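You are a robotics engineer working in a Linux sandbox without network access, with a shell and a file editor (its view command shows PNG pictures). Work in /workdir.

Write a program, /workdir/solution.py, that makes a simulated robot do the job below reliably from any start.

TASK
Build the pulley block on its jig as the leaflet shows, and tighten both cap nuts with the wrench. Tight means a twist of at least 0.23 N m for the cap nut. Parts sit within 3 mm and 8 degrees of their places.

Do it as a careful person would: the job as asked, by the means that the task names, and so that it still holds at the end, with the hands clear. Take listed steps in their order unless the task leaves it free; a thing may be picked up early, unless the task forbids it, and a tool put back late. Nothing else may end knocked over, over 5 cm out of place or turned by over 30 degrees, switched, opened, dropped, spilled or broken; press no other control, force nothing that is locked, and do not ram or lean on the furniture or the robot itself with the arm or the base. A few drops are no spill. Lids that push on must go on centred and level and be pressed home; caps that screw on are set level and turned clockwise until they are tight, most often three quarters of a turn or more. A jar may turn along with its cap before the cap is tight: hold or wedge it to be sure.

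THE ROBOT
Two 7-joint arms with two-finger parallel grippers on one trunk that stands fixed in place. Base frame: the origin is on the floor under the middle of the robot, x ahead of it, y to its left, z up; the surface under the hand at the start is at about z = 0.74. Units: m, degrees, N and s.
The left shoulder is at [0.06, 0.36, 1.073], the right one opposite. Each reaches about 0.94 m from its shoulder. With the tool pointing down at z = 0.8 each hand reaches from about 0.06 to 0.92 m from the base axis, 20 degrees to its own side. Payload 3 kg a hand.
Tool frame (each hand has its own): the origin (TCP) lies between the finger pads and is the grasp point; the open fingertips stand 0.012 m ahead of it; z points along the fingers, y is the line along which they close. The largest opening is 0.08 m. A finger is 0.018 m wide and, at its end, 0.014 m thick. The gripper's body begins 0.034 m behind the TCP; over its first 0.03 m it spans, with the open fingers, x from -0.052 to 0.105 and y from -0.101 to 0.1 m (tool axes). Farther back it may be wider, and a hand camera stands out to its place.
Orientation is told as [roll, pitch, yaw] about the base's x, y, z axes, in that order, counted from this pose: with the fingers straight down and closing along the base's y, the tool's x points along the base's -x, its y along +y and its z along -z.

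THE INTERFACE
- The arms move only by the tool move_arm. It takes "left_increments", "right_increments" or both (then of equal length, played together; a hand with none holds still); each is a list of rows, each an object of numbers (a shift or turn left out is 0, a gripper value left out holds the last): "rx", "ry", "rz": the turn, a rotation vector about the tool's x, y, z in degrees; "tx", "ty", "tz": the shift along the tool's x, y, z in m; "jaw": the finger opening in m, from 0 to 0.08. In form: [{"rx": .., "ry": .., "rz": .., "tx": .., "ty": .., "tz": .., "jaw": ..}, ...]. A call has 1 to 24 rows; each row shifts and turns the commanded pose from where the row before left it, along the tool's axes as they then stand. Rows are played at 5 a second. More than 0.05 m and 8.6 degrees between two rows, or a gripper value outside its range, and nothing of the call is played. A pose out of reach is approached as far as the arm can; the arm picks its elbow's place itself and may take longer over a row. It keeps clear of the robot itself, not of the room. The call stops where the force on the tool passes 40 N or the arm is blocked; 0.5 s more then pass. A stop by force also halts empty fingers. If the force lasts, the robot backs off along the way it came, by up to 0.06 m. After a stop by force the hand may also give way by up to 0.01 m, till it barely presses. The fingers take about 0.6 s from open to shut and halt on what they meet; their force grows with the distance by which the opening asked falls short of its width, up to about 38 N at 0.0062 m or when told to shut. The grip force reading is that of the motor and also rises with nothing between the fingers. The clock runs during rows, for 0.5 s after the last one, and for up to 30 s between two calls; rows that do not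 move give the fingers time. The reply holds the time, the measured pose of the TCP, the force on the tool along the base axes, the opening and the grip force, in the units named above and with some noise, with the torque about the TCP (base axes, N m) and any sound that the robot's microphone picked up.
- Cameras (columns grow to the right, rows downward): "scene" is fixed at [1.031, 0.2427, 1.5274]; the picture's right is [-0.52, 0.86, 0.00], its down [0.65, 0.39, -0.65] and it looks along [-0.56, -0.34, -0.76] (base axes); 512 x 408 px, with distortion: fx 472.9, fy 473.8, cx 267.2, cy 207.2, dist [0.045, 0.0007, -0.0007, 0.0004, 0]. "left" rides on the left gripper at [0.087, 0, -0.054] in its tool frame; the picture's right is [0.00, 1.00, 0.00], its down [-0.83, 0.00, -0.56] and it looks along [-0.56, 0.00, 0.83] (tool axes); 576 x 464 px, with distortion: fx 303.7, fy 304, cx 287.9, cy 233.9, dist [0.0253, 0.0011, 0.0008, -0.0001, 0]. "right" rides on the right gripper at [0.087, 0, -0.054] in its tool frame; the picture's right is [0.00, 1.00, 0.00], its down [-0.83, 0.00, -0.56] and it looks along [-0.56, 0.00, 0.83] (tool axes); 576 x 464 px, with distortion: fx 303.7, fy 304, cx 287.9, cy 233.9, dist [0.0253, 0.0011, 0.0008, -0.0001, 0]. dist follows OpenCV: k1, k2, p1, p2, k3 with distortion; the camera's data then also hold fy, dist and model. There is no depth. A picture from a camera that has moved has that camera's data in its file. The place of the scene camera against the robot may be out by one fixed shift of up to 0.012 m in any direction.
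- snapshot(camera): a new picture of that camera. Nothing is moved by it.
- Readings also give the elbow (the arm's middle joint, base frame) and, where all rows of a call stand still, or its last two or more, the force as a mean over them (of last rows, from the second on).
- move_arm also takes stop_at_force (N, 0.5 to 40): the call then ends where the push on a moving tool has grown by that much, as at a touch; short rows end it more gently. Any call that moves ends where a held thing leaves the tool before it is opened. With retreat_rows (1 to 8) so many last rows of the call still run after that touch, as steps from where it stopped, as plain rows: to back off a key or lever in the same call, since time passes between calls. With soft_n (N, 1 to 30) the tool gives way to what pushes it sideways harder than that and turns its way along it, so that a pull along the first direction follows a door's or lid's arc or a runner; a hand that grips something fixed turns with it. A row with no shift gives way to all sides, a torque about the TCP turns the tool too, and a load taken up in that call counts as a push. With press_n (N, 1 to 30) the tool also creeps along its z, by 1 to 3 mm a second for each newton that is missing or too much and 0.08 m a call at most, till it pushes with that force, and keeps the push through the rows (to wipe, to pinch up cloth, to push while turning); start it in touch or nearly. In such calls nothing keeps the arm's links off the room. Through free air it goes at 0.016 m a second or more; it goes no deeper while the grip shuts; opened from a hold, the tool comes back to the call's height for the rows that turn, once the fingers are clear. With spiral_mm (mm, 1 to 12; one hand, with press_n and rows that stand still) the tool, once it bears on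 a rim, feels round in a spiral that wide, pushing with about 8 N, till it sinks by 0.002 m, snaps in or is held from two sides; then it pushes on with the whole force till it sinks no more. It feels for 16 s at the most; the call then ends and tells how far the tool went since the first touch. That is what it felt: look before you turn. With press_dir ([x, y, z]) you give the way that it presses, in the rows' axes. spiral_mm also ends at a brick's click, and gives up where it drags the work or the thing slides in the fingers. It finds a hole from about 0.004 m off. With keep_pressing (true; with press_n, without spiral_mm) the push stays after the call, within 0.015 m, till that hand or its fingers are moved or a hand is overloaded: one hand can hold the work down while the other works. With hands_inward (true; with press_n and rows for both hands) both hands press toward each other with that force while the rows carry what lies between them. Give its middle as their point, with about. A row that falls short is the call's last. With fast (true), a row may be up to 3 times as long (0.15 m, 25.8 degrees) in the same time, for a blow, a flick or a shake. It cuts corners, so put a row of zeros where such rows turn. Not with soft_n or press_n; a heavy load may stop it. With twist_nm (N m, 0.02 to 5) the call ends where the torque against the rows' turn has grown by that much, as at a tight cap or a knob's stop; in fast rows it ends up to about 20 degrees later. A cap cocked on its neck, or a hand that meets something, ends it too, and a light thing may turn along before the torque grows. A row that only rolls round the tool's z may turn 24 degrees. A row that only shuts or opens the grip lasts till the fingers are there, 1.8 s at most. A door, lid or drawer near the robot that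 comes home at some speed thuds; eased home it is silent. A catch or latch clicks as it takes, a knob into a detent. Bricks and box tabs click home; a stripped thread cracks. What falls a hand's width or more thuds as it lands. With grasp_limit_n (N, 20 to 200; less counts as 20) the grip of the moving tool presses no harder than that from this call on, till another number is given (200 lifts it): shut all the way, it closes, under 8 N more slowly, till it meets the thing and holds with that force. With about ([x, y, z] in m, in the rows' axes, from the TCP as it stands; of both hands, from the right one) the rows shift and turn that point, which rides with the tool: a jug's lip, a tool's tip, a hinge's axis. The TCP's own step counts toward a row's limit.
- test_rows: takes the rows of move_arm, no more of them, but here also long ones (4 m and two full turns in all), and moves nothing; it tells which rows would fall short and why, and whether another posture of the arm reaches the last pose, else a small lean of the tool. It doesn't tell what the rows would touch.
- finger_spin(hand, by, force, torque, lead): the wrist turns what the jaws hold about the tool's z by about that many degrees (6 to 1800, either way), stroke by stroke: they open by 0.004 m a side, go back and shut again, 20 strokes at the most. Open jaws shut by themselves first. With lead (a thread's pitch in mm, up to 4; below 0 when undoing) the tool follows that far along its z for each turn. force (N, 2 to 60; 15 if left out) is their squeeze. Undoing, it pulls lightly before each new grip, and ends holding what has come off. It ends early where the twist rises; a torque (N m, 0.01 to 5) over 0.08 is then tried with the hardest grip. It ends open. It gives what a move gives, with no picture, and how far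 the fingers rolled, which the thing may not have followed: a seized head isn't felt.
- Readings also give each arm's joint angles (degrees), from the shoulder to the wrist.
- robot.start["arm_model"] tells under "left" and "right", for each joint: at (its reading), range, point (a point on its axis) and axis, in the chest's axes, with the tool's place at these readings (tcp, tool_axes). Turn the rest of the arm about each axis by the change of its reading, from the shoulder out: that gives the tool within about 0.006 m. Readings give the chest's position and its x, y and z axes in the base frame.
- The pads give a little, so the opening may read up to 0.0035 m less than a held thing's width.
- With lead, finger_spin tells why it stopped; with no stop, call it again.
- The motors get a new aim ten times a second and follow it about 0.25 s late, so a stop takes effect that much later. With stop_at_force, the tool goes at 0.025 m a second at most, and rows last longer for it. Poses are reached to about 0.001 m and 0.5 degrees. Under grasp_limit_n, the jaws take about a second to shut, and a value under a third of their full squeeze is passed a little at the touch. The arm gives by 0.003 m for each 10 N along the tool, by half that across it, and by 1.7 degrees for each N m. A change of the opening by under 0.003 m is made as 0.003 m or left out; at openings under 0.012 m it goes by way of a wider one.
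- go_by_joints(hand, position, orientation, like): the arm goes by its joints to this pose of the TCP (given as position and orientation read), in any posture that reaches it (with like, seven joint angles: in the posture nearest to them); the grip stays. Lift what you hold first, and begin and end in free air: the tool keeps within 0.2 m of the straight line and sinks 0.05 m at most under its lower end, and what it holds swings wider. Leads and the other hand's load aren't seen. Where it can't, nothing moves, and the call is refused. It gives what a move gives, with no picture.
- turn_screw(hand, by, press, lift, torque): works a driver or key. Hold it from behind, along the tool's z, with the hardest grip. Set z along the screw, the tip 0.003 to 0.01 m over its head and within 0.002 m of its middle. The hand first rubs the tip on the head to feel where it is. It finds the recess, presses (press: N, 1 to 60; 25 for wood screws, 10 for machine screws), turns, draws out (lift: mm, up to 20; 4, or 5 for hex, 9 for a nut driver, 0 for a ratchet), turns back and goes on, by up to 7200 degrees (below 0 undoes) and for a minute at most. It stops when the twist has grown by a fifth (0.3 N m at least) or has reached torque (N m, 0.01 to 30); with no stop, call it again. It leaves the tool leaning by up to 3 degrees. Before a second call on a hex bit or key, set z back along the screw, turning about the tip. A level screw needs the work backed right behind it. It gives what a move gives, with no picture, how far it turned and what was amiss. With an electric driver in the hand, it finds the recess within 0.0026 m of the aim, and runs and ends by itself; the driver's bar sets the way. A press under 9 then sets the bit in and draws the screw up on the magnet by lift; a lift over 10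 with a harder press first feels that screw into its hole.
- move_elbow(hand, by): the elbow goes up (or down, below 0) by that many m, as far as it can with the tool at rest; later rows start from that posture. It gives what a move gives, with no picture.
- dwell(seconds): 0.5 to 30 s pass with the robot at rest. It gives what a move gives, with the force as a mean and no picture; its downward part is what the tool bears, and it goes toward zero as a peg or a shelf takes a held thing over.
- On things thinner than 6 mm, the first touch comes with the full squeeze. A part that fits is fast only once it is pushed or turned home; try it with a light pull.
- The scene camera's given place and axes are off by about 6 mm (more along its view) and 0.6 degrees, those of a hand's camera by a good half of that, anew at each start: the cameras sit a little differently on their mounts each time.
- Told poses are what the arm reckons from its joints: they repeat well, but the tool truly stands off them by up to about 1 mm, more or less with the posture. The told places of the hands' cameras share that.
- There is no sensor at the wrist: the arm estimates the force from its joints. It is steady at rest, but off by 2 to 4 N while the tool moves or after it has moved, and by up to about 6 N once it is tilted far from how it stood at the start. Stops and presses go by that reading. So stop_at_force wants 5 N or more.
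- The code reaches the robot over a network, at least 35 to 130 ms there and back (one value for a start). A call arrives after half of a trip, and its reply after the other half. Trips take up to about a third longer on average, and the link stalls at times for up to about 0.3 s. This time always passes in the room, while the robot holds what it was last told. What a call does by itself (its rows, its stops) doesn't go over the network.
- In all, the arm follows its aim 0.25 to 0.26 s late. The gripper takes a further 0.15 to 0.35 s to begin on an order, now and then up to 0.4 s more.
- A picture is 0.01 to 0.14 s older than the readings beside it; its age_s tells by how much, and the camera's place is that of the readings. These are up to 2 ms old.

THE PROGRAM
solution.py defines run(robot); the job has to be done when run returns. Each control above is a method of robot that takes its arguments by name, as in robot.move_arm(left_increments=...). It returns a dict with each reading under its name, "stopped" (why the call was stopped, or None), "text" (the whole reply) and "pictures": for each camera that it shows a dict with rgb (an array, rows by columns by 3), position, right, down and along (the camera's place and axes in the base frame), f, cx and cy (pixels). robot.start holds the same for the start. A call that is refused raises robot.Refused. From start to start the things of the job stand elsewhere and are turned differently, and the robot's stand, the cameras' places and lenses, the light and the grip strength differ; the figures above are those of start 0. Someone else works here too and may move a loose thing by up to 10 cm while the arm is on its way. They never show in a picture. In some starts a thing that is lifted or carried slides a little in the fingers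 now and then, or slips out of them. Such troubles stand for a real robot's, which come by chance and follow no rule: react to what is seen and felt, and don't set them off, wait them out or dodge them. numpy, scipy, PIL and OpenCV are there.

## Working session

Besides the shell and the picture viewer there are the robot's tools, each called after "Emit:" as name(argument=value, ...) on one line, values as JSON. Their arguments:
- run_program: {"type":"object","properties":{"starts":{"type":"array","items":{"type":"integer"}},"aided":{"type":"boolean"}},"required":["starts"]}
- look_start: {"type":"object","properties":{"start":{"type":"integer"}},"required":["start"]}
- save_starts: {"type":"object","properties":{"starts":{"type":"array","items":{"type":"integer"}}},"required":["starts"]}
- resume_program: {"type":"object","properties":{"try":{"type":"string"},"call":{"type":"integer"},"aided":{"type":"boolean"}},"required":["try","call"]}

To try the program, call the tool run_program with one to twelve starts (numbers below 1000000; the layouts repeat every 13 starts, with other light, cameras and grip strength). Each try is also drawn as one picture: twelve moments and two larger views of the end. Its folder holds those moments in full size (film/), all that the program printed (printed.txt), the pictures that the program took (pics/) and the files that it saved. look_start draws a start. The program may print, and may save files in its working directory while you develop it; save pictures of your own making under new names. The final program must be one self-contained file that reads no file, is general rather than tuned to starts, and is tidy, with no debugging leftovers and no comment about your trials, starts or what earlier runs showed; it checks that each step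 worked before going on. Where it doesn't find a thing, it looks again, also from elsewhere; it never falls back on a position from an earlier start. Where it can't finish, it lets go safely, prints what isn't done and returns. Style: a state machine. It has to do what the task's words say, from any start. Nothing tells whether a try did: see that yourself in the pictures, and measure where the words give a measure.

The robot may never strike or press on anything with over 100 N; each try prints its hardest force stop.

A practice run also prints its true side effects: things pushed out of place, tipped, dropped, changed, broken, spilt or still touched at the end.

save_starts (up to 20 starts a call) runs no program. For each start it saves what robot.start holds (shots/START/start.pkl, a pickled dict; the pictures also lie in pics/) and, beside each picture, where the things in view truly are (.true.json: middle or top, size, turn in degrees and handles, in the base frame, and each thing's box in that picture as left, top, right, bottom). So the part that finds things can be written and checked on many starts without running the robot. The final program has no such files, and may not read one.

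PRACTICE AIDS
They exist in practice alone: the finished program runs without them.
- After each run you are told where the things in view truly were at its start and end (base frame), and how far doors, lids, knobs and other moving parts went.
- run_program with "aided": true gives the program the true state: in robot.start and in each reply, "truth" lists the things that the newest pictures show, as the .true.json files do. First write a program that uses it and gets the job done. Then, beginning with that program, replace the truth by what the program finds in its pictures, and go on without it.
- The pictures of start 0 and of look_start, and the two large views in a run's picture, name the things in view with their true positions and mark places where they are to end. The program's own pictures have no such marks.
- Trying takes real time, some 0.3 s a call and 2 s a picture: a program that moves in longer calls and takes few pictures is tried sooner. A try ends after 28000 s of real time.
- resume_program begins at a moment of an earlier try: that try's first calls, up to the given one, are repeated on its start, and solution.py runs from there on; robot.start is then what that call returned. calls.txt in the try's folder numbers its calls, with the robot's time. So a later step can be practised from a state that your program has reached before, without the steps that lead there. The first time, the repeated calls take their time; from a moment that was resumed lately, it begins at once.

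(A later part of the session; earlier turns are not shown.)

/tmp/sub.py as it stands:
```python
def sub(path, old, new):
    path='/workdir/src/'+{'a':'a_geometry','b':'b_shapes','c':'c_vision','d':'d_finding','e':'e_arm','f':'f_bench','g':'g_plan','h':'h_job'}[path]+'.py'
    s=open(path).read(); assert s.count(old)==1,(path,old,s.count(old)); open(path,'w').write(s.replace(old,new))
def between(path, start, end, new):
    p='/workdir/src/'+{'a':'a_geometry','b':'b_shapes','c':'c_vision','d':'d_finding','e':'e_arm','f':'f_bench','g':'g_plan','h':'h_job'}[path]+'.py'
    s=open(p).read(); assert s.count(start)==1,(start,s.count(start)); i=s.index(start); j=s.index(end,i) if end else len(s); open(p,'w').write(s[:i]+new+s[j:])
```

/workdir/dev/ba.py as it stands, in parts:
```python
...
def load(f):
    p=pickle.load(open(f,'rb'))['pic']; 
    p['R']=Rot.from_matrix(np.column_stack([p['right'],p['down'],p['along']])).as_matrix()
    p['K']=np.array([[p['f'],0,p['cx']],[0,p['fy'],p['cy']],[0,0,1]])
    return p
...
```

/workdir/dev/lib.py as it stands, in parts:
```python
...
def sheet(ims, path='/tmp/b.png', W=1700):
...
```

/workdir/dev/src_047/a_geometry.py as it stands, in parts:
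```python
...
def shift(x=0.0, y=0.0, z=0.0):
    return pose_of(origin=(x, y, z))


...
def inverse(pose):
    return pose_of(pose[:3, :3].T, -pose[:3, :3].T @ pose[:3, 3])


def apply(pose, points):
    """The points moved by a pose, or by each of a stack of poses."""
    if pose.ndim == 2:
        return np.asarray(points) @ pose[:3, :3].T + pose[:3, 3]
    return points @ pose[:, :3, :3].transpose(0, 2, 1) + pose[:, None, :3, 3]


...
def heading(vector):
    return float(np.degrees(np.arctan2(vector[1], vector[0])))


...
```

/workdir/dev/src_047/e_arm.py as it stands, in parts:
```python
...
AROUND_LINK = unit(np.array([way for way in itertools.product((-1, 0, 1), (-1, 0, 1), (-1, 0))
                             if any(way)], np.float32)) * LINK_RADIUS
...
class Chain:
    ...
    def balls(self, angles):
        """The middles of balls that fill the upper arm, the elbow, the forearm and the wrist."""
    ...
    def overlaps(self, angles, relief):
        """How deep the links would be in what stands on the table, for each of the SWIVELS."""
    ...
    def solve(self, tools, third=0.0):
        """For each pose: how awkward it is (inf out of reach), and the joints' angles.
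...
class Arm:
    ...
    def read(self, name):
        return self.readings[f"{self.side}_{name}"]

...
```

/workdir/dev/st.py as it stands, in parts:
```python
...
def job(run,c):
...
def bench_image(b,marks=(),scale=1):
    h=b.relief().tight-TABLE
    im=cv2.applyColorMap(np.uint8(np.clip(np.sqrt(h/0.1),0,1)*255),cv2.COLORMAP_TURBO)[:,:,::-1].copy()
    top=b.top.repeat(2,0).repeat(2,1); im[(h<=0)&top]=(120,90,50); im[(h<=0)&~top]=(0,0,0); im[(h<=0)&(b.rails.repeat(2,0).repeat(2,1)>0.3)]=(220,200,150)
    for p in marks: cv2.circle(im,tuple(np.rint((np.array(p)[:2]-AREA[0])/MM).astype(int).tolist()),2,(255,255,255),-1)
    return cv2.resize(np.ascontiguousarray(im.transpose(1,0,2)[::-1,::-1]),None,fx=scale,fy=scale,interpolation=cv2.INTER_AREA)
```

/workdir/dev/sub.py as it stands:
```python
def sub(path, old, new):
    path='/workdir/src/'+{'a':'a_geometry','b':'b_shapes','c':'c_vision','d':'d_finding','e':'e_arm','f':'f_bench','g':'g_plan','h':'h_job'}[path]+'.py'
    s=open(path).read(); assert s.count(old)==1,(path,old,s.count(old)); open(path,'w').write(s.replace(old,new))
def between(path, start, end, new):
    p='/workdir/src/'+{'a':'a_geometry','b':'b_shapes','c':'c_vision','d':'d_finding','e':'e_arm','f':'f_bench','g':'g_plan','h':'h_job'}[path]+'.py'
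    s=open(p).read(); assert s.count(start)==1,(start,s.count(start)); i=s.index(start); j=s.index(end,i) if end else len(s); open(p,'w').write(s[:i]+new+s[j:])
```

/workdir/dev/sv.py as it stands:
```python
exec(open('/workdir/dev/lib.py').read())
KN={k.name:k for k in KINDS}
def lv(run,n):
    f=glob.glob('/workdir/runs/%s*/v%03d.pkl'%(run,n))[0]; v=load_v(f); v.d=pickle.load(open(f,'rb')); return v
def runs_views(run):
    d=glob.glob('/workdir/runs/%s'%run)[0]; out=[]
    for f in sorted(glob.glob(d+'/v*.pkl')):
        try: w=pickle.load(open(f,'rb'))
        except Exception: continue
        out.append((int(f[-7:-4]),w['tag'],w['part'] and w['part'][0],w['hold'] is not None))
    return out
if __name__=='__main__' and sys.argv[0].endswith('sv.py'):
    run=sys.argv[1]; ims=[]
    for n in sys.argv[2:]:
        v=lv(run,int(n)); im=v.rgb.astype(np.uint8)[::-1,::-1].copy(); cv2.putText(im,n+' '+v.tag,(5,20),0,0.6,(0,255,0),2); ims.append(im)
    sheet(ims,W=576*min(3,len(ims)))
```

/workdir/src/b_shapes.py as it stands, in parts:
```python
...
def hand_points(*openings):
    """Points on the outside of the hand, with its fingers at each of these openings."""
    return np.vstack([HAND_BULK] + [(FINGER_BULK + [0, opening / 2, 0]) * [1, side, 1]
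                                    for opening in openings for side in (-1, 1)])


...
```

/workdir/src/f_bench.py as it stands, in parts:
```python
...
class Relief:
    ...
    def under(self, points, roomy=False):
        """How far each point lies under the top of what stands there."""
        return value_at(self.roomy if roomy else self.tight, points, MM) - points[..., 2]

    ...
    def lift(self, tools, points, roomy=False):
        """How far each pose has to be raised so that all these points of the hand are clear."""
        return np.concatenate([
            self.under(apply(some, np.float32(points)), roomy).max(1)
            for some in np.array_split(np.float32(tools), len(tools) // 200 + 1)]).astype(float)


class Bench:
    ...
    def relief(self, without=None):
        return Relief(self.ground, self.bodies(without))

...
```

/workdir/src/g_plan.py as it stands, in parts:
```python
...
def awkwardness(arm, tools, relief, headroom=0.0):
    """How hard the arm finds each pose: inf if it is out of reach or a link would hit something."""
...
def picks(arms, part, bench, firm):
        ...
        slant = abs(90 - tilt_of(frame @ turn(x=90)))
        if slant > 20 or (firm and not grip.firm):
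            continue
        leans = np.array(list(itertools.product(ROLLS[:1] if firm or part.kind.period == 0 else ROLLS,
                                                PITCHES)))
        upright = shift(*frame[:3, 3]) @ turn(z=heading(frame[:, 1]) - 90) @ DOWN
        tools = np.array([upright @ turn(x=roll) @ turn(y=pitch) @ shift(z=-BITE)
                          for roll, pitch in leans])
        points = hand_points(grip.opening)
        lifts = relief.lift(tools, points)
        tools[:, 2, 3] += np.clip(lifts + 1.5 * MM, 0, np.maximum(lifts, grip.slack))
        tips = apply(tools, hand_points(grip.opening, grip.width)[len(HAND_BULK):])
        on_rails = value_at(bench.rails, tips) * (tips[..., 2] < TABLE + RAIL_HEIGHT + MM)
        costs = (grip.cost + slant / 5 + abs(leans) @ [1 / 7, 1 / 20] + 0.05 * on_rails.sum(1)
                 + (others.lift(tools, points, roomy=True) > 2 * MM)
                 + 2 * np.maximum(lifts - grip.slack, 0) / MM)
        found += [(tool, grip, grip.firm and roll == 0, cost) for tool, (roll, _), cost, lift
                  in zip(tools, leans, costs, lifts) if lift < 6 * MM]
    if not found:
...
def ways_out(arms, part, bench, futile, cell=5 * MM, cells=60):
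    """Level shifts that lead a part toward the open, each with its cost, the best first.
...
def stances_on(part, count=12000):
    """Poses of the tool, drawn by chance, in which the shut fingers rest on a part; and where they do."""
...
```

```bash
cd /workdir; python3 dev/sv.py 048_start48 70 71 72 73 74 84; f() { grep -n "" runs/$1/log.txt | tac | sed "/$2/q" | tac | grep -vE "cpu|^[0-9]*:(SEARCH|INSPECT|RECOVER|SURVEY)|refine|loose|touch" | cut -c1-150 | head -$3; }; f 048_start50 'LETGO collar' 40; echo; f 048_start46 'LETGO collar' 30
```

```text
139:LETGO collar 0 [-50.86  64.35   0.  ] (843.0 -62.3 99.1 y-120.7 t150.3)
140:      ! 359 move_arm [] heard: thud
143:   fallen v121 ('(843.9 -59.3 0.1 y92.5 t3.6)', 'true[0, 0, 0] y152.0 t0')
145:   seen v124 [('(844.6 -59.2 0.1 y-0.0 t0.1)', 'true[-1, 0, 0] y152.0 t0')]
146:   fallen v124 ('(844.9 -59.2 11.9 y-4.3 t176.3)', 'true[0, 0, 0] y152.0 t0')
147:   plan None 
148:DRAG collar call 377 t917 v125
149:   drag (844.6 -59.2 0.1 y-0.0 t0.1) None
153:   seen v135 [('(844.7 -59.1 -0.1 y-0.0 t0.2)', 'true[-1, 0, 0] y152.0 t0')]
154:   plan None 
155:DRAG collar call 401 t1006 v136
156:   drag (844.7 -59.1 -0.1 y-0.0 t0.2) None
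161:   fallen v147 ('(844.2 -59.2 -0.3 y2.6 t1.6)', 'true[0, 0, 0] y152.0 t0')
163:   seen v150 [('(844.6 -59.0 -0.2 y-0.0 t0.2)', 'true[0, 0, 0] y152.0 t0')]
164:   fallen v150 ('(844.2 -59.2 -0.2 y103.6 t3.3)', 'true[-1, 0, 0] y152.0 t0')
165:   plan None 
166:DRAG collar call 434 t1117 v151
167:   drag (844.6 -59.0 -0.2 y-0.0 t0.2) None
171:   seen v161 [('(844.5 -59.1 -0.2 y-0.0 t0.1)', 'true[0, 0, 0] y152.0 t0')]
172:   plan None 
173:DRAG collar call 458 t1205 v162
174:   drag (844.5 -59.1 -0.2 y-0.0 t0.1) None
178:   seen v172 [('(844.5 -59.0 -0.2 y-0.0 t0.2)', 'true[0, 0, 0] y152.0 t0')]
179:   plan None 
180:DRAG collar call 482 t1286 v173
181:   drag (844.5 -59.0 -0.2 y-0.0 t0.2) None
186:   fallen v184 ('(844.2 -59.3 0.2 y102.8 t3.2)', 'true[0, 0, 0] y152.0 t0')
188:   seen v187 [('(844.6 -59.3 -0.3 y-0.0 t0.2)', 'true[-1, 0, 0] y152.0 t0')]
189:   fallen v187 ('(844.4 -59.5 -0.3 y-155.1 t3.0)', 'true[-1, 0, 0] y152.0 t0')
190:   plan None 
191:DRAG collar call 515 t1399 v188
192:   drag (844.6 -59.3 -0.3 y-0.0 t0.2) None
197:   seen v198 [('(844.7 -59.0 -0.1 y-0.0 t0.2)', 'true[-1, 0, 0] y152.0 t0')]
198:   plan None 
199:DRAG collar call 538 t1486 v199
200:   drag (844.7 -59.0 -0.1 y-0.0 t0.2) None
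205:   seen v209 [('(844.6 -59.1 -0.1 y-0.0 t0.2)', 'true[-1, 0, 0] y152.0 t0')]
206:   plan None 
207:DRAG collar call 562 t1569 v210
208:   drag (844.6 -59.1 -0.1 y-0.0 t0.2) None

128:LETGO collar 0 [19.38 53.93  0.  ] (620.5 -134.2 78.7 y-29.8 t179.7)
131:   fallen v104 ('(616.3 -164.6 0.2 y-70.3 t2.9)', 'true[0, 0, 0] y-13.0 t180')
133:   seen v107 [('(616.5 -164.9 0.3 y0.0 t0.1)', 'true[1, 1, 0] y-13.0 t180')]
134:   fallen v107 ('(616.2 -164.7 0.3 y-82.4 t2.9)', 'true[1, 1, 0] y-13.0 t180')
135:   plan None 
136:DRAG collar call 364 t844 v108
137:   drag (616.5 -164.9 0.3 y0.0 t0.1) None
142:   fallen v119 ('(616.6 -164.5 11.4 y-80.5 t179.6)', 'true[0, 0, 0] y-13.0 t180')
144:   seen v122 [('(616.6 -164.7 0.4 y0.0 t0.1)', 'true[1, 1, 0] y-13.0 t180')]
145:   fallen v122 ('(616.2 -164.3 0.6 y-17.1 t3.1)', 'true[1, 1, 0] y-13.0 t180')
146:   plan None 
147:DRAG collar call 396 t955 v123
148:   drag (616.6 -164.7 0.4 y0.0 t0.1) None
152:   fallen v134 ('(616.8 -164.9 -0.2 y-12.7 t1.5)', 'true[0, 1, 0] y-13.0 t180')
154:   seen v137 [('(616.5 -164.6 0.3 y0.0 t0.1)', 'true[1, 1, 0] y-13.0 t180')]
155:   fallen v137 ('(616.2 -164.4 0.4 y30.8 t2.7)', 'true[1, 1, 0] y-13.0 t180')
156:   plan None 
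157:DRAG collar call 430 t1065 v138
158:   drag (616.5 -164.6 0.3 y0.0 t0.1) None
162:   fallen v149 ('(616.3 -164.7 0.5 y-135.7 t2.7)', 'true[0, 1, 0] y-13.0 t180')
164:   seen v152 [('(616.5 -164.9 0.3 y0.0 t0.2)', 'true[1, 1, 0] y-13.0 t180')]
165:   fallen v152 ('(616.5 -175.2 12.9 y154.0 t136.7)', 'true[1, 7, -3] y-13.0 t180')
166:   plan None 
167:DRAG collar call 461 t1166 v153
168:   drag (616.5 -175.2 12.9 y154.0 t136.7) None
172:   fallen v164 ('(616.6 -164.4 12.6 y-52.5 t174.9)', 'true[1, 0, -1] y-13.0 t180')
174:   seen v167 [('(616.4 -164.6 0.2 y-0.0 t0.0)', 'true[1, 1, 0] y-13.0 t180')]
175:   fallen v167 ('(616.4 -164.6 0.3 y78.7 t0.4)', 'true[1, 1, 0] y-13.0 t180')
176:   plan None 
177:DRAG collar call 493 t1269 v168
```

View /tmp/b.png

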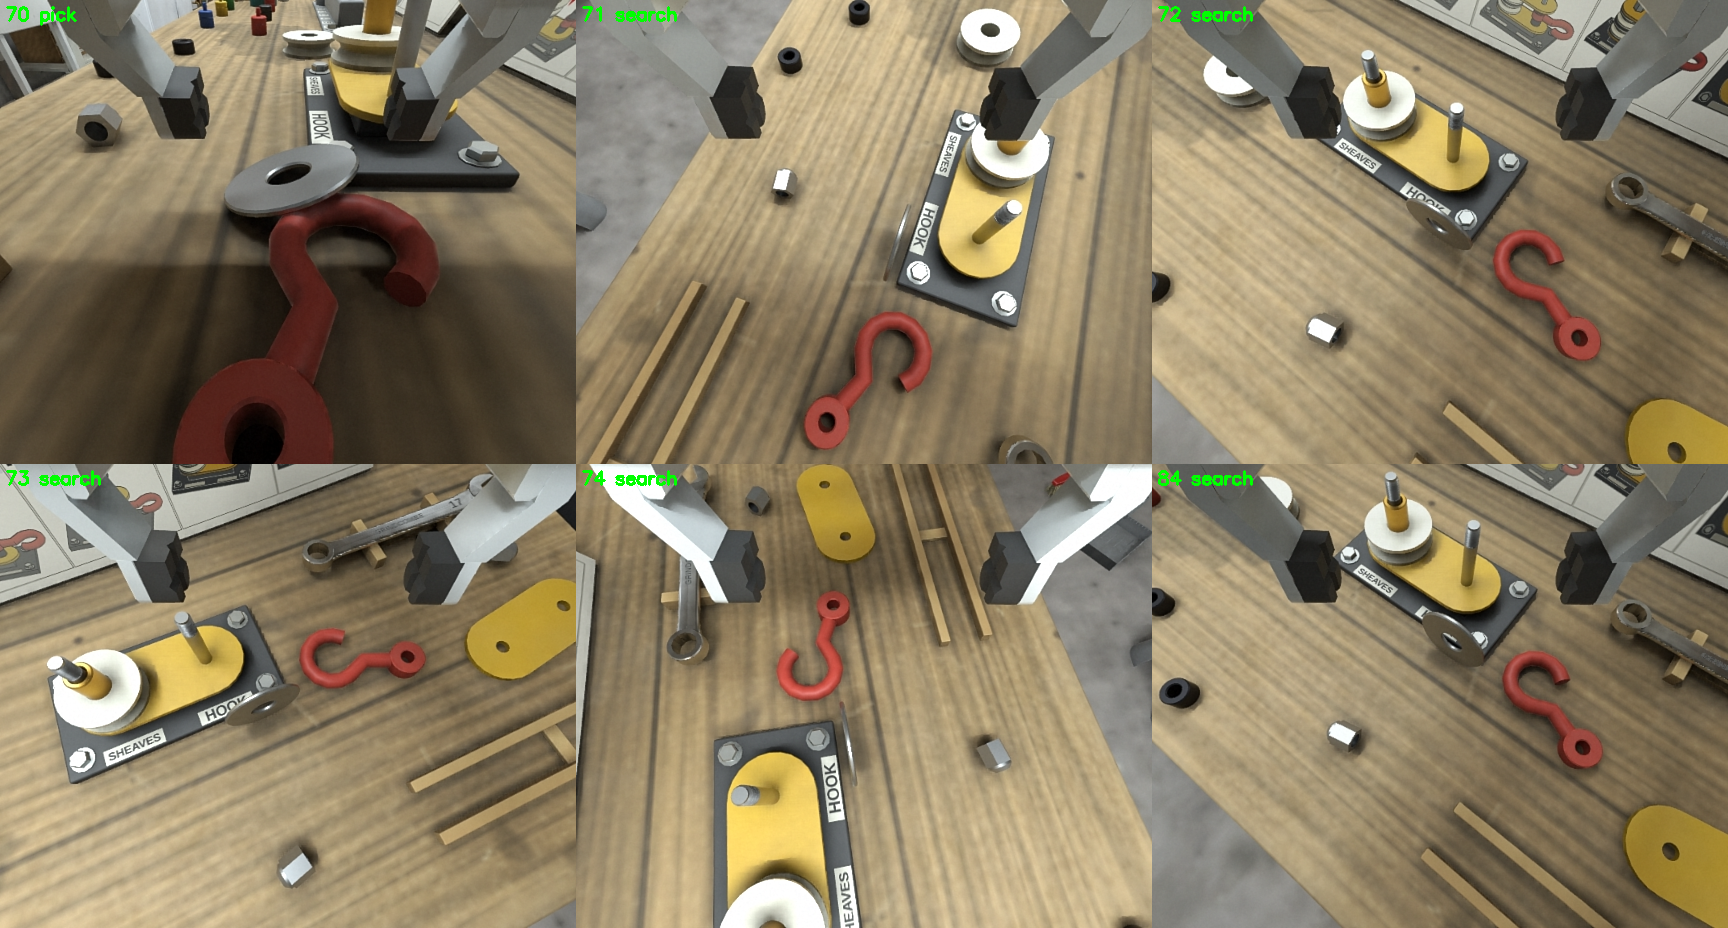

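```bash
cd /workdir; cat > /tmp/e10.py <<'E'
exec(open('/workdir/dev/sub.py').read())
sub('g','''        points = hand_points(grip.opening)
        lifts = relief.lift(tools, points)
''','''        tools[:, 2, 3] -= grip.width / 2 * np.minimum(abs(tools[:, :3, 2] @ frame[:3, 1]), abs(frame[2, 1]))
        points = hand_points(grip.opening)
        lifts = relief.lift(tools, points)
''')
E
python3 /tmp/e10.py; ls runs/048_start50/c03* runs/048_start46/c03*; cat > /tmp/d4.py <<'E'
exec(open('/workdir/dev/st.py').read())
for run in ('048_start50','048_start46'):
    c=[int(f[-8:-4]) for f in sorted(glob.glob('/workdir/runs/%s/c03*'%run))]
    c=[k for k in c if any(pickle.load(open('/workdir/runs/%s/c%04d.pkl'%(run,k),'rb'))['fallen'])]
    j=job(run,c[-1] if run.endswith('50') else c[-2]); b=j.bench; p=[q for q in b.loose if q.fallen][0]
    print(run,c,np.round(apply(inverse(b.jig),p.middle)*1e3),'leaflet',np.round(apply(inverse(b.leaflet),p.middle)*1e3),len(b.mounted))
    others=b.relief(without=p); pts=hand_points(0.0)
    tools,spots=stances_on(p,60000); l=others.lift(tools,pts); o=np.argsort(l)[:1500]
    print(' lifts',np.round(l[o[[0,10,100,500,1499]]]*1e3,1))
    aw=np.array([awkwardness(a,tools[o],others,0.05) for a in j.arms]); ok=np.flatnonzero(np.isfinite(aw).any(0))
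    for k in list(range(3))+list(ok[:6]):
        T=inverse(b.jig)@tools[o[k]]; u=others.under(apply(tools[o[k]],pts))
        print('  lift %.1f'%(l[o[k]]*1e3),'aw',np.round(aw[:,k],1),'cam dir %.0f'%heading(T[:,0]),'z',np.round(T[:3,2],2),'worst',np.round(pts[u.argmax()]*1e3),'at',np.round(apply(T,pts[u.argmax()])*1e3))
    print([ (np.round(w*1e3),round(c,1)) for w,c in ways_out(j.arms,p,b,[])[:14]])
E
python3 /tmp/d4.py
```

```text
runs/048_start46/c0325.pkl
runs/048_start46/c0356.pkl
runs/048_start46/c0389.pkl
runs/048_start50/c0307.pkl
runs/048_start50/c0339.pkl
runs/048_start50/c0369.pkl
runs/048_start50/c0394.pkl
048_start50 [369] [-51.  64.   6.] leaflet [-134.  -47.    6.] 6
 lifts [-10.9 -10.7 -10.2  -6.8  -3.3]
  lift -10.9 aw [inf inf] cam dir -95 z [ 0.26 -0.02 -0.97] worst [-9. 14. 12.] at [-56.  69.  11.]
  lift -10.9 aw [inf inf] cam dir -107 z [-0.04 -0.12 -0.99] worst [ -9. -14.  12.] at [-30.  65.  11.]
  lift -10.9 aw [inf inf] cam dir -106 z [-0.07 -0.25 -0.97] worst [ -9. -14.  12.] at [-29.  65.  11.]
[(array([-21., 118.,   0.]), np.float64(3.1)), (array([-11.,  64.,   0.]), np.float64(3.2)), (array([-16.,  89.,   0.]), np.float64(3.2)), (array([ 0., 65.,  0.]), np.float64(4.0)), (array([-28., 158.,   0.]), np.float64(4.1)), (array([ 0., 90.,  0.]), np.float64(4.2)), (array([  0., 120.,   0.]), np.float64(4.8)), (array([  0., 160.,   0.]), np.float64(5.9)), (array([-8., 44.,  0.]), np.float64(10.3)), (array([-5., 30.,  0.]), np.float64(10.5)), (array([10., 28.,  0.]), np.float64(10.9)), (array([ 0., 45.,  0.]), np.float64(10.9)), (array([-36., 207.,   0.]), np.float64(13.2)), (array([  0., 210.,   0.]), np.float64(15.2))]
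048_start46 [356, 389] [23. 84.  6.] leaflet [-100.  -17.    6.] 6
 lifts [-5.3 -1.7  2.   8.6 16.1]
  lift -5.3 aw [ 0. inf] cam dir -100 z [-0.25  0.05 -0.97] worst [-53.   8. -37.] at [ 23. 128.  64.]
  lift -3.5 aw [inf  0.] cam dir 94 z [ 0.25  0.49 -0.83] worst [ -46.  -38. -105.] at [-34.  -2.  84.]
  lift -3.2 aw [inf  0.] cam dir 93 z [ 0.26  0.49 -0.83] worst [-53. -16. -79.] at [-7.  3. 64.]
  lift -5.3 aw [ 0. inf] cam dir -100 z [-0.25  0.05 -0.97] worst [-53.   8. -37.] at [ 23. 128.  64.]
  lift -3.5 aw [inf  0.] cam dir 94 z [ 0.25  0.49 -0.83] worst [ -46.  -38. -105.] at [-34.  -2.  84.]
  lift -3.2 aw [inf  0.] cam dir 93 z [ 0.26  0.49 -0.83] worst [-53. -16. -79.] at [-7.  3. 64.]
  lift -3.1 aw [ 0. inf] cam dir -105 z [-0.25  0.07 -0.97] worst [-53.  16. -37.] at [ 21. 130.  65.]
  lift -3.1 aw [ 0. inf] cam dir -106 z [-0.25  0.07 -0.97] worst [-53.  16. -37.] at [ 22. 130.  65.]
  lift -3.1 aw [inf  0.] cam dir 78 z [-0.18  0.52 -0.83] worst [-29. 102. -75.] at [114.  18.  52.]
[(array([-64.,  11.,   0.]), np.float64(2.6)), (array([-89.,  16.,   0.]), np.float64(2.9)), (array([-85.,  31.,   0.]), np.float64(3.2)), (array([-44.,   8.,   0.]), np.float64(3.2)), (array([-113.,   41.,    0.]), np.float64(3.5)), (array([-120.,    0.,    0.]), np.float64(4.2)), (array([158.,  28.,   0.]), np.float64(4.3)), (array([-197.,   72.,    0.]), np.float64(4.5)), (array([-150.,   55.,    0.]), np.float64(4.5)), (array([207.,  36.,   0.]), np.float64(5.6)), (array([-30.,   0.,   0.]), np.float64(9.0)), (array([-45.,   0.,   0.]), np.float64(9.2)), (array([-23.,  19.,   0.]), np.float64(9.3)), (array([-65.,   0.,   0.]), np.float64(9.3))]
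```

```bash
cd /workdir; cat > /tmp/d5.py <<'E'
exec(open('/workdir/dev/st.py').read())
j=job('048_start50',369); b=j.bench; p=[q for q in b.loose if q.fallen][0]
others=b.relief(without=p); pts=hand_points(0.0); print(len(pts))
tools,spots=stances_on(p,60000); l=others.lift(tools,pts); o=np.argsort(l)[:7000]; print((l<0).sum(),l[o[-1]])
for a in j.arms:
    c,ang=a.chain.solve(tools[o]); c2=a.chain.solve(shift(z=.05)@tools[o])[0]; c3=a.chain.solve(shift(z=.015)@tools[o])[0]; ov=a.chain.overlaps(ang,others)[:2].min(0)
    cl=l[o]<0
    print(a.side,'reach',np.isfinite(c[cl]).sum(),'headroom',np.isfinite(c2[cl]).sum(),np.isfinite(c3[cl]).sum(),'overlap min',ov[cl&np.isfinite(c)].min(initial=9))
    ok=np.flatnonzero(np.isfinite(c)&np.isfinite(c2)&(ov<0))
    for k in list(ok[:4])+list(np.argsort(np.where(cl&np.isfinite(c),ov,9))[:3]):
        T=inverse(b.jig)@tools[o[k]]; u=others.under(apply(tools[o[k]],pts)); balls=a.chain.balls(ang[k:k+1])[0]; ub=others.under(balls[:,None]+AROUND_LINK,roomy=True).max(1)
        print('  lift %.1f ov %.0f'%(l[o[k]]*1e3,ov[k]*1e3),'cam dir %.0f'%heading(T[:,0]),'z',np.round(T[:3,2],2),'worst',np.round(pts[u.argmax()]*1e3),'at',np.round(apply(T,pts[u.argmax()])*1e3),'ball',ub.argmax(),np.round(apply(inverse(b.jig),balls[ub.argmax()])*1e3))
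sheet([bench_image(b,[p.middle],0.6)]+[lv('048_start50',n).rgb.astype(np.uint8)[::-1,::-1] for n in (119,)],W=1400)
E
python3 /tmp/d5.py
```

```text
1326
2301 0.015137672424316406
left reach 0 headroom 0 0 overlap min 9.0
  lift -10.9 ov -149 cam dir -95 z [ 0.26 -0.02 -0.97] worst [-9. 14. 12.] at [-56.  69.  11.] ball 10 [-161. -101.  219.]
  lift -10.9 ov -170 cam dir -107 z [-0.04 -0.12 -0.99] worst [ -9. -14.  12.] at [-30.  65.  11.] ball 10 [-141. -108.  240.]
  lift -10.9 ov -180 cam dir -106 z [-0.07 -0.25 -0.97] worst [ -9. -14.  12.] at [-29.  65.  11.] ball 10 [-144. -105.  250.]
right reach 0 headroom 0 0 overlap min 9.0
  lift 2.2 ov -77 cam dir -57 z [-0.36  0.06 -0.93] worst [ 21.  16. -34.] at [-46.  27.  59.] ball 10 [ 28. -46. 211.]
  lift 2.4 ov -76 cam dir -59 z [-0.35  0.08 -0.93] worst [ 75.  18. -48.] at [-17. -20.  59.] ball 10 [ 27. -47. 211.]
  lift 4.8 ov -75 cam dir -60 z [-0.35  0.08 -0.93] worst [ 75.  11. -48.] at [-13. -15.  56.] ball 10 [ 27. -47. 209.]
  lift 6.0 ov -102 cam dir -65 z [-0.34  0.11 -0.93] worst [ 75.   4. -48.] at [-13. -16.  55.] ball 10 [ 22. -53. 208.]
  lift -10.9 ov -123 cam dir -95 z [ 0.26 -0.02 -0.97] worst [-9. 14. 12.] at [-56.  69.  11.] ball 10 [-25. -82. 239.]
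  lift -10.9 ov -131 cam dir -107 z [-0.04 -0.12 -0.99] worst [ -9. -14.  12.] at [-30.  65.  11.] ball 10 [ 14. -66. 238.]
  lift -10.9 ov -139 cam dir -106 z [-0.07 -0.25 -0.97] worst [ -9. -14.  12.] at [-29.  65.  11.] ball 9 [-42. -79. 254.]
```

View /tmp/b.png

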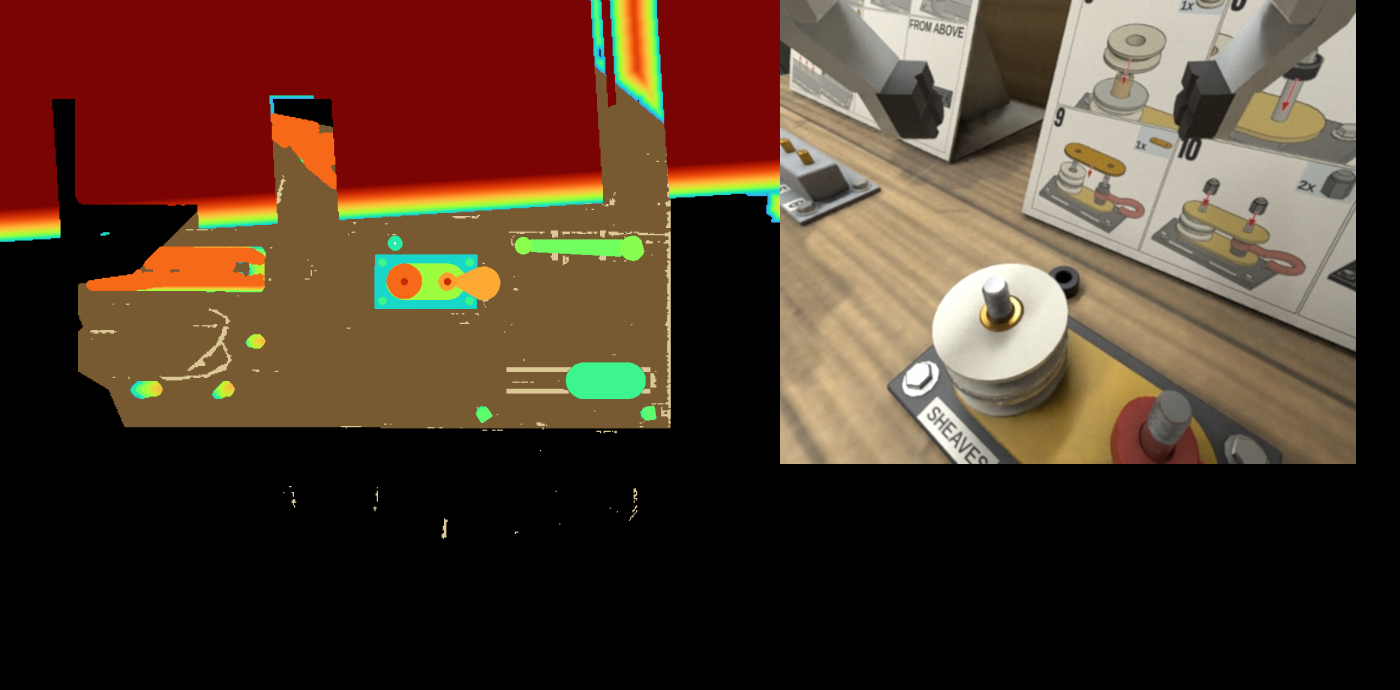

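```bash
cd /workdir; grep -n -B9 -A9 "limit at" runs/048_start47/log.txt | grep -vE "cpu|loose" | cut -c1-190 | head -90
```

```text
53-   stud v42 [-0.06  0.32  0.04 -0.09  0.29  0.  ] sh 0.63 true[-1, 0, 0] y-103.0 t0
54-INSPECT sheave call 141 t360 v43
55-   seen v45 [('(708.2 -4.8 0.0 y0.0 t0.1)', 'true[0, 1, 0] y-96.0 t0')]
56-   plan ('left', '(708.2 -4.8 16.0 y-0.0 t180.0)', np.float64(1.5), np.True_) 
57-PICK sheave call 148 t379 v46
58-   refine v46 [ 0.01 -0.22  0.05] [-0.  -0.1 -0. ] sh 0.88 true[0, 1, 0] y-96.0 t0
59-   feel short -0.33 (708.3 -4.6 15.2 y-0.0 t179.8) [-0.8 -0.1  0.1]
60-   hand v47 [ 0.09 -0.08  0.06] mid [-0.4   0.12  0.56] sh 0.72 w 54.6 true[0, 1, 0] y-96.0 t0
61-LETGO sheave 1 [-33.41   1.14   0.  ] (673.5 -132.1 54.1 y-150.0 t179.8)
62:      ! 158 move_arm [] stopped in row 14 (left hand): the force on the tool passed its limit at 40 N (the readings are from after the stop)
63-RECOVER sheave call 158 t403 v48
64-MOUNT sheave call 159 t405 v48
65-   hand v48 [ 0.25 -3.54  0.06] mid [-0.3   0.02 -0.3 ] sh 0.57 w 54.6 true[0, 0, 1] y83.0 t4
66-   feel short 0.47 (675.7 -131.2 47.8 y-179.7 t176.5) [-0.9 -0.1 -0.9]
67-   hand v49 [ 0.04 -0.23  0.05] mid [-0.3  -0.02  0.17] sh 0.52 w 54.4 true[0, 0, 1] y83.0 t0
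68-CHECK sheave call 169 t422 v50
69-   stud v51 [ 0.54  0.18  0.64 -0.14  0.02  0.  ] sh 0.77 true[0, 1, 0] y83.0 t0
70-INSPECT disc call 173 t431 v52
71-   seen v54 [('(398.7 -78.2 1.0 y-0.0 t2.1)', 'true[0, 0, -2] y-178.0 t0')]
--
190-RECOVER cheek plate call 468 t1156 v140
191-SEARCH  call 470 t1159 v140
192-   fallen v143 ('(687.2 -215.7 0.1 y175.8 t0.5)', 'true[0, 1, 0] y-4.0 t0')
193-INSPECT cheek plate call 478 t1175 v144
194-   seen v146 [('(687.1 -215.7 0.3 y175.8 t0.3)', 'true[0, 1, 0] y-4.0 t0')]
195-   fallen v146 ('(687.1 -215.7 0.3 y175.8 t0.3)', 'true[0, 1, 0] y-4.0 t0')
196-   plan None 
197-DRAG cheek plate call 485 t1201 v147
198-   drag (687.1 -215.7 0.3 y175.8 t0.3) ('right', '(713.0 -191.7 16.7 y94.0 t172.5)', array([64.01, 11.29,  0.  ]))
199:      ! 488 move_arm ['stop_at_force'] stopped in row 7 (right hand): the force on the tool passed its limit at 40 N (the readings are from after the stop)
200-   feel short 4.24 (713.0 -191.8 16.9 y94.0 t172.4) [1.2 2.  1.3]
201-SURVEY  call 490 t1229 v147
204-INSPECT cheek plate call 506 t1257 v155
205-   seen v157 [('(744.8 -206.6 0.3 y176.7 t0.2)', 'true[0, 1, 0] y-3.0 t0')]
206-   plan ('right', '(767.4 -207.9 13.1 y176.7 t172.5)', np.float64(4.6), False) 
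207-PICK cheek plate call 512 t1298 v158
208-   refine v158 [ 0.13  0.08 -0.22] [0.1  0.24 0.08] sh 0.91 true[0, 1, 0] y-3.0 t0
```

```bash
cd /workdir; grep -n "" runs/048_start47/log.txt | sed -n '/LETGO cap nut/,$p' | grep -vE "cpu|^[0-9]*:(SEARCH|INSPECT|RECOVER|SURVEY)|refine|loose|finger_spin|pivot|  ring|through|LIFT_OFF" | cut -c1-150 | head -120
```

```text
235:LETGO cap nut 1 [-36.52   3.01   0.  ] (676.9 -126.4 103.0 y90.0 t135.3)
237:CHECK cap nut call 593 t1470 v175
238:   stud v176 [ -0.4   -0.27  -1.66  -0.83   0.73 -13.17] sh 0.24 true[0, -21, -10] y-46.0 t91
239:   stud v177 [ 0.98 -0.49 -1.85 -0.32 -1.03 -7.41] sh 0.22 true[-1, -21, -9] y-46.0 t91
241:   fallen v181 ('(676.5 -141.8 72.8 y1.0 t91.0)', 'true[-1, 0, 0] y-46.0 t91')
243:   seen v184 []
244:   fallen v184 ('(676.0 -142.7 72.9 y0.3 t85.8)', 'true[0, 1, -1] y-46.0 t91')
245:   plan ('right', '(676.1 -155.2 83.4 y-89.7 t150.0)', np.float64(6.5), np.True_) 
246:PICK cap nut call 619 t1537 v185
248:   feel short 0.38 (675.8 -154.9 83.3 y-89.6 t149.9) [ 1.7 -0.2  0.5]
249:   hand v186 [ 0.02 -0.43 -0.3 ] mid [ 0.08 -0.26  1.08] sh 0.54 w 18.4 true[0, 1, 1] y-46.0 t91
250:MOUNT cap nut call 628 t1558 v187
251:   hand v187 [-0.   -0.22 -0.  ] mid [-0.01  0.    0.14] sh 0.73 w 18.4 true[0, 0, 0] y120.0 t5
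252:   feel short 1.09 (670.5 -121.1 88.0 y-60.1 t123.7) [2.9 0.2 2.9]
253:   hand v188 [-0.    0.18  0.21] mid [-0.07 -0.01 -0.42] sh 0.78 w 18.4 true[0, 0, -1] y119.0 t0
254:CHECK cap nut call 638 t1575 v189
255:   stud v190 [ 0.22 -0.01  0.03  0.03 -0.13 -0.98] sh 0.63 true[0, 0, 0] y119.0 t0
256:SPIN cap nut call 642 t1585 v191
257:   feel short -0.03 (675.5 -130.2 88.0 y-120.0 t179.8) [ 1.1  1.1 -0.5]
263:   stud v192 [ -0.1   -0.07  -0.05  -0.13   0.56 -24.84] sh 0.66 true[0, 0, 0] y125.0 t0
265:   seen v195 [('(779.2 43.9 8.5 y9.0 t89.9)', 'true[0, 1, -1] y-81.0 t90')]
266:   plan ('right', '(781.2 31.6 16.4 y-81.0 t150.0)', np.float64(7.6), np.True_) 
267:PICK cap nut call 665 t1822 v196
269:   feel short 0.51 (781.5 30.3 16.4 y-80.8 t150.0) [ 1.7 -0.8  1.3]
270:   hand v197 [ 0.17 -0.01  0.23] mid [ 0.08 -0.26  1.06] sh 0.75 w 18.4 true[0, 0, 0] y-98.0 t90
271:LETGO cap nut 0 [ 7.95 85.53  0.  ] (631.5 -207.0 103.3 y-89.3 t120.1)
272:      ! 678 move_arm [] heard: thud
275:   fallen v201 ('(628.5 -215.2 -0.6 y-41.6 t8.0)', 'true[2, 0, 0] y90.0 t0')
277:   seen v204 [('(631.0 -216.0 0.0 y60.0 t0.1)', 'true[1, 0, -1] y90.0 t0'), ('(638.8 -220.2 8.5 y-118.4 t89.9)', 'true[3, -1, 1] y90.0 t0')]
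278:   fallen v204 ('(631.1 -215.8 -0.3 y-179.6 t0.8)', 'true[1, 0, 0] y90.0 t0')
279:   plan ('right', '(631.0 -216.7 20.1 y90.0 t172.5)', np.float64(4.0), np.True_) 
280:PICK cap nut call 696 t1904 v205
282:   feel short 0.37 (630.7 -216.8 20.0 y89.9 t172.5) [ 1.   2.3 -0.1]
283:   hand v206 [ 0.18 -0.34 -0.09] mid [ 0.02 -0.25  0.26] sh 0.69 w 18.5 true[1, 1, 0] y90.0 t0
284:MOUNT cap nut call 708 t1943 v207
285:   hand v207 [ 0.09 -0.07  0.26] mid [-0.01 -0.    0.02] sh 0.69 w 18.5 true[0, 1, 0] y-150.0 t1
286:      ! 715 move_arm ['stop_at_force'] stopped in row 6 (right hand): touch
287:   feel short 0.15 (604.5 -129.7 93.8 y-150.1 t172.2) [ 1.2  2.  -1. ]
288:   hand v208 [ 0.03 -0.09  0.15] mid [ 0.   -0.01  0.22] sh 0.63 w 18.5 true[0, 0, 0] y-150.0 t0
289:CHECK cap nut call 718 t1960 v209
290:   stud v210 [-0.03 -0.11 -0.16  0.07  0.2   0.12] sh 0.66 true[0, 0, 0] y-150.0 t0
291:SPIN cap nut call 722 t1968 v211
292:   feel short -0.24 (603.0 -130.4 87.6 y-105.2 t179.7) [ 1.1  0.2 -0.8]
298:   stud v212 [-0.16  0.25  0.41  0.35  0.54 17.54] sh 0.65 true[0, 1, -1] y-131.0 t0
300:   seen v215 [('(477.7 -190.6 15.3 y179.9 t1.1)', 'true[1, 1, -1] y-180.0 t2')]
301:   plan ('right', '(385.7 -189.0 21.9 y-0.1 t162.0)', np.float64(3.7), False) 
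302:PICK wrench call 745 t2196 v216
304:   feel short 0.19 (385.5 -189.1 21.6 y0.1 t162.1) [ 2.   2.  -1.2]
305:   hand v217 [ 2.44  0.04 -0.12] mid [ 0.5  -0.21  0.79] sh 0.58 w 16.5 true[0, 0, 0] y-179.0 t4
306:STAGE wrench call 756 t2221 v218
307:      ! 757 move_arm [] stopped in row 12 (right hand): the held thing left the tool
308:   EXC Hindered('stopped in row 12 (right hand): the held thing left the tool; the commanded pose is now the measured one') 
313:   seen v228 [('(511.2 -192.0 6.2 y151.8 t0.9)', 'true[2, 1, 0] y151.0 t179')]
314:   plan ('right', '(447.8 -158.0 12.0 y-28.2 t180.0)', np.float64(4.8), np.True_) 
315:PICK wrench call 781 t2283 v229
317:      ! 789 move_arm ['stop_at_force'] stopped in row 6 (right hand): touch
318:   feel short 12.2 (448.7 -158.3 23.7 y-28.2 t179.5) [ 0.7  1.6 -2. ]
319:   EXC Hindered('the hand met something on its way down to the wrench') 
324:   seen v240 [('(511.4 -192.0 6.7 y151.9 t1.3)', 'true[2, 1, 0] y151.0 t179')]
325:   plan ('right', '(447.9 -158.1 12.0 y-28.1 t180.0)', np.float64(7.2), np.True_) 
326:PICK wrench call 814 t2362 v241
328:      ! 818 move_arm ['stop_at_force'] stopped in row 5 (right hand): touch
329:   feel short 12.5 (448.1 -157.8 24.0 y-28.1 t179.8) [ 1.4  1.5 -0.6]
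330:   EXC Hindered('the hand met something on its way down to the wrench') 
335:   seen v252 [('(511.4 -191.9 7.2 y151.9 t1.3)', 'true[2, 1, -1] y151.0 t179')]
336:   plan ('right', '(457.9 -163.4 13.1 y-28.1 t172.5)', np.float64(6.8), np.True_) 
337:DRAG wrench call 843 t2435 v253
338:   drag (511.4 -191.9 7.2 y151.9 t1.3) ('left', '(423.6 -136.9 17.7 y-53.8 t180.0)', array([-15.  ,  25.98,   0.  ]))
339:      ! 848 move_arm ['stop_at_force'] stopped in row 11 (left hand): touch
340:   feel short 6.21 (423.4 -138.2 19.9 y-53.7 t179.7) [-0.7  1.3 -0.8]
344:   seen v263 [('(497.0 -166.9 6.2 y151.7 t1.3)', 'true[2, 2, 0] y151.0 t179')]
345:   plan ('right', '(433.6 -132.8 12.0 y-28.3 t180.0)', np.float64(4.0), np.True_) 
346:PICK wrench call 877 t2538 v264
348:   feel short 0.3 (433.9 -133.1 11.8 y-28.3 t179.9) [ 0.5  2.  -0.8]
349:   hand v265 [ 0.59 -0.36 -0.22] mid [ 0.36 -0.01 -0.25] sh 0.66 w 16.8 true[1, 1, 0] y151.0 t179
350:LETGO wrench 1 [105.76 -60.73   0.  ] (550.3 -84.1 106.6 y-42.7 t179.3)
353:   fallen v269 ('(569.8 -154.9 70.1 y121.1 t18.7)', 'true[3, 0, -2] y120.0 t160')
355:   seen v272 []
356:   fallen v272 ('(569.0 -153.8 72.2 y121.1 t20.7)', 'true[3, -1, -1] y120.0 t160')
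357:   plan ('right', '(539.3 -104.4 60.7 y-60.6 t165.0)', np.float64(11.0), np.True_) 
358:PICK wrench call 905 t2615 v273
360:   feel short -0.26 (539.2 -104.0 59.9 y-60.8 t164.9) [ 2.1  1.4 -1.8]
361:   hand v274 [-0.83 -0.92  1.14] mid [-0.69 -0.71  1.47] sh 0.47 w 16.3 true[2, -1, 0] y119.0 t159
362:FIT wrench call 911 t2641 v275
363:   hand v275 [ 0.44 -0.15  0.05] mid [-0.15 -0.11  0.11] sh 0.46 w 16.3 true[3, 0, 0] y137.0 t179
370:   hand v278 [ 2.12  0.4  -0.1 ] mid [ 1.46  0.05 -1.1 ] sh 0.62 w 16.3 true[1, 1, -1] y138.0 t178
371:FIT wrench call 921 t2661 v279
372:   hand v279 [ 0.13 -0.05 -0.03] mid [-0.04  0.01 -0.05] sh 0.65 w 16.3 true[1, 1, -1] y138.0 t180
378:TIGHTEN wrench call 929 t2678 v282
390:   hand v286 [-0.01 -0.07  0.02] mid [-0.01 -0.02 -0.12] sh 0.58 w 16.3 true[2, 2, -1] y112.0 t180
391:FIT wrench call 949 t2711 v287
392:   hand v287 [ 0.12  0.06 -0.05] mid [-0.02  0.06  0.14] sh 0.53 w 16.3 true[2, 0, 0] y94.0 t179
398:TIGHTEN wrench call 957 t2729 v290
410:   hand v294 [-0.02 -0.01  0.02] mid [-0.01 -0.02 -0.03] sh 0.6 w 16.3 true[2, 0, -1] y62.0 t180
411:PUT_BACK wrench call 979 t2765 v295
412:   hand v295 [-0.07 -0.22 -0.05] mid [-0.11  0.16 -0.29] sh 0.6 w 16.3 true[1, 1, -2] y179.0 t163
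413:      ! 987 move_arm ['stop_at_force'] stopped in row 6 (right hand): touch
414:   feel short 7.57 (418.9 -188.1 30.3 y-2.8 t162.5) [ 1.7  1.1 -2.1]
416:   seen v298 [('(476.9 -189.2 15.0 y-178.9 t1.1)', 'true[1, 0, -1] y-179.0 t178')]
417:FINISH wrench call 996 t2801 v299
```

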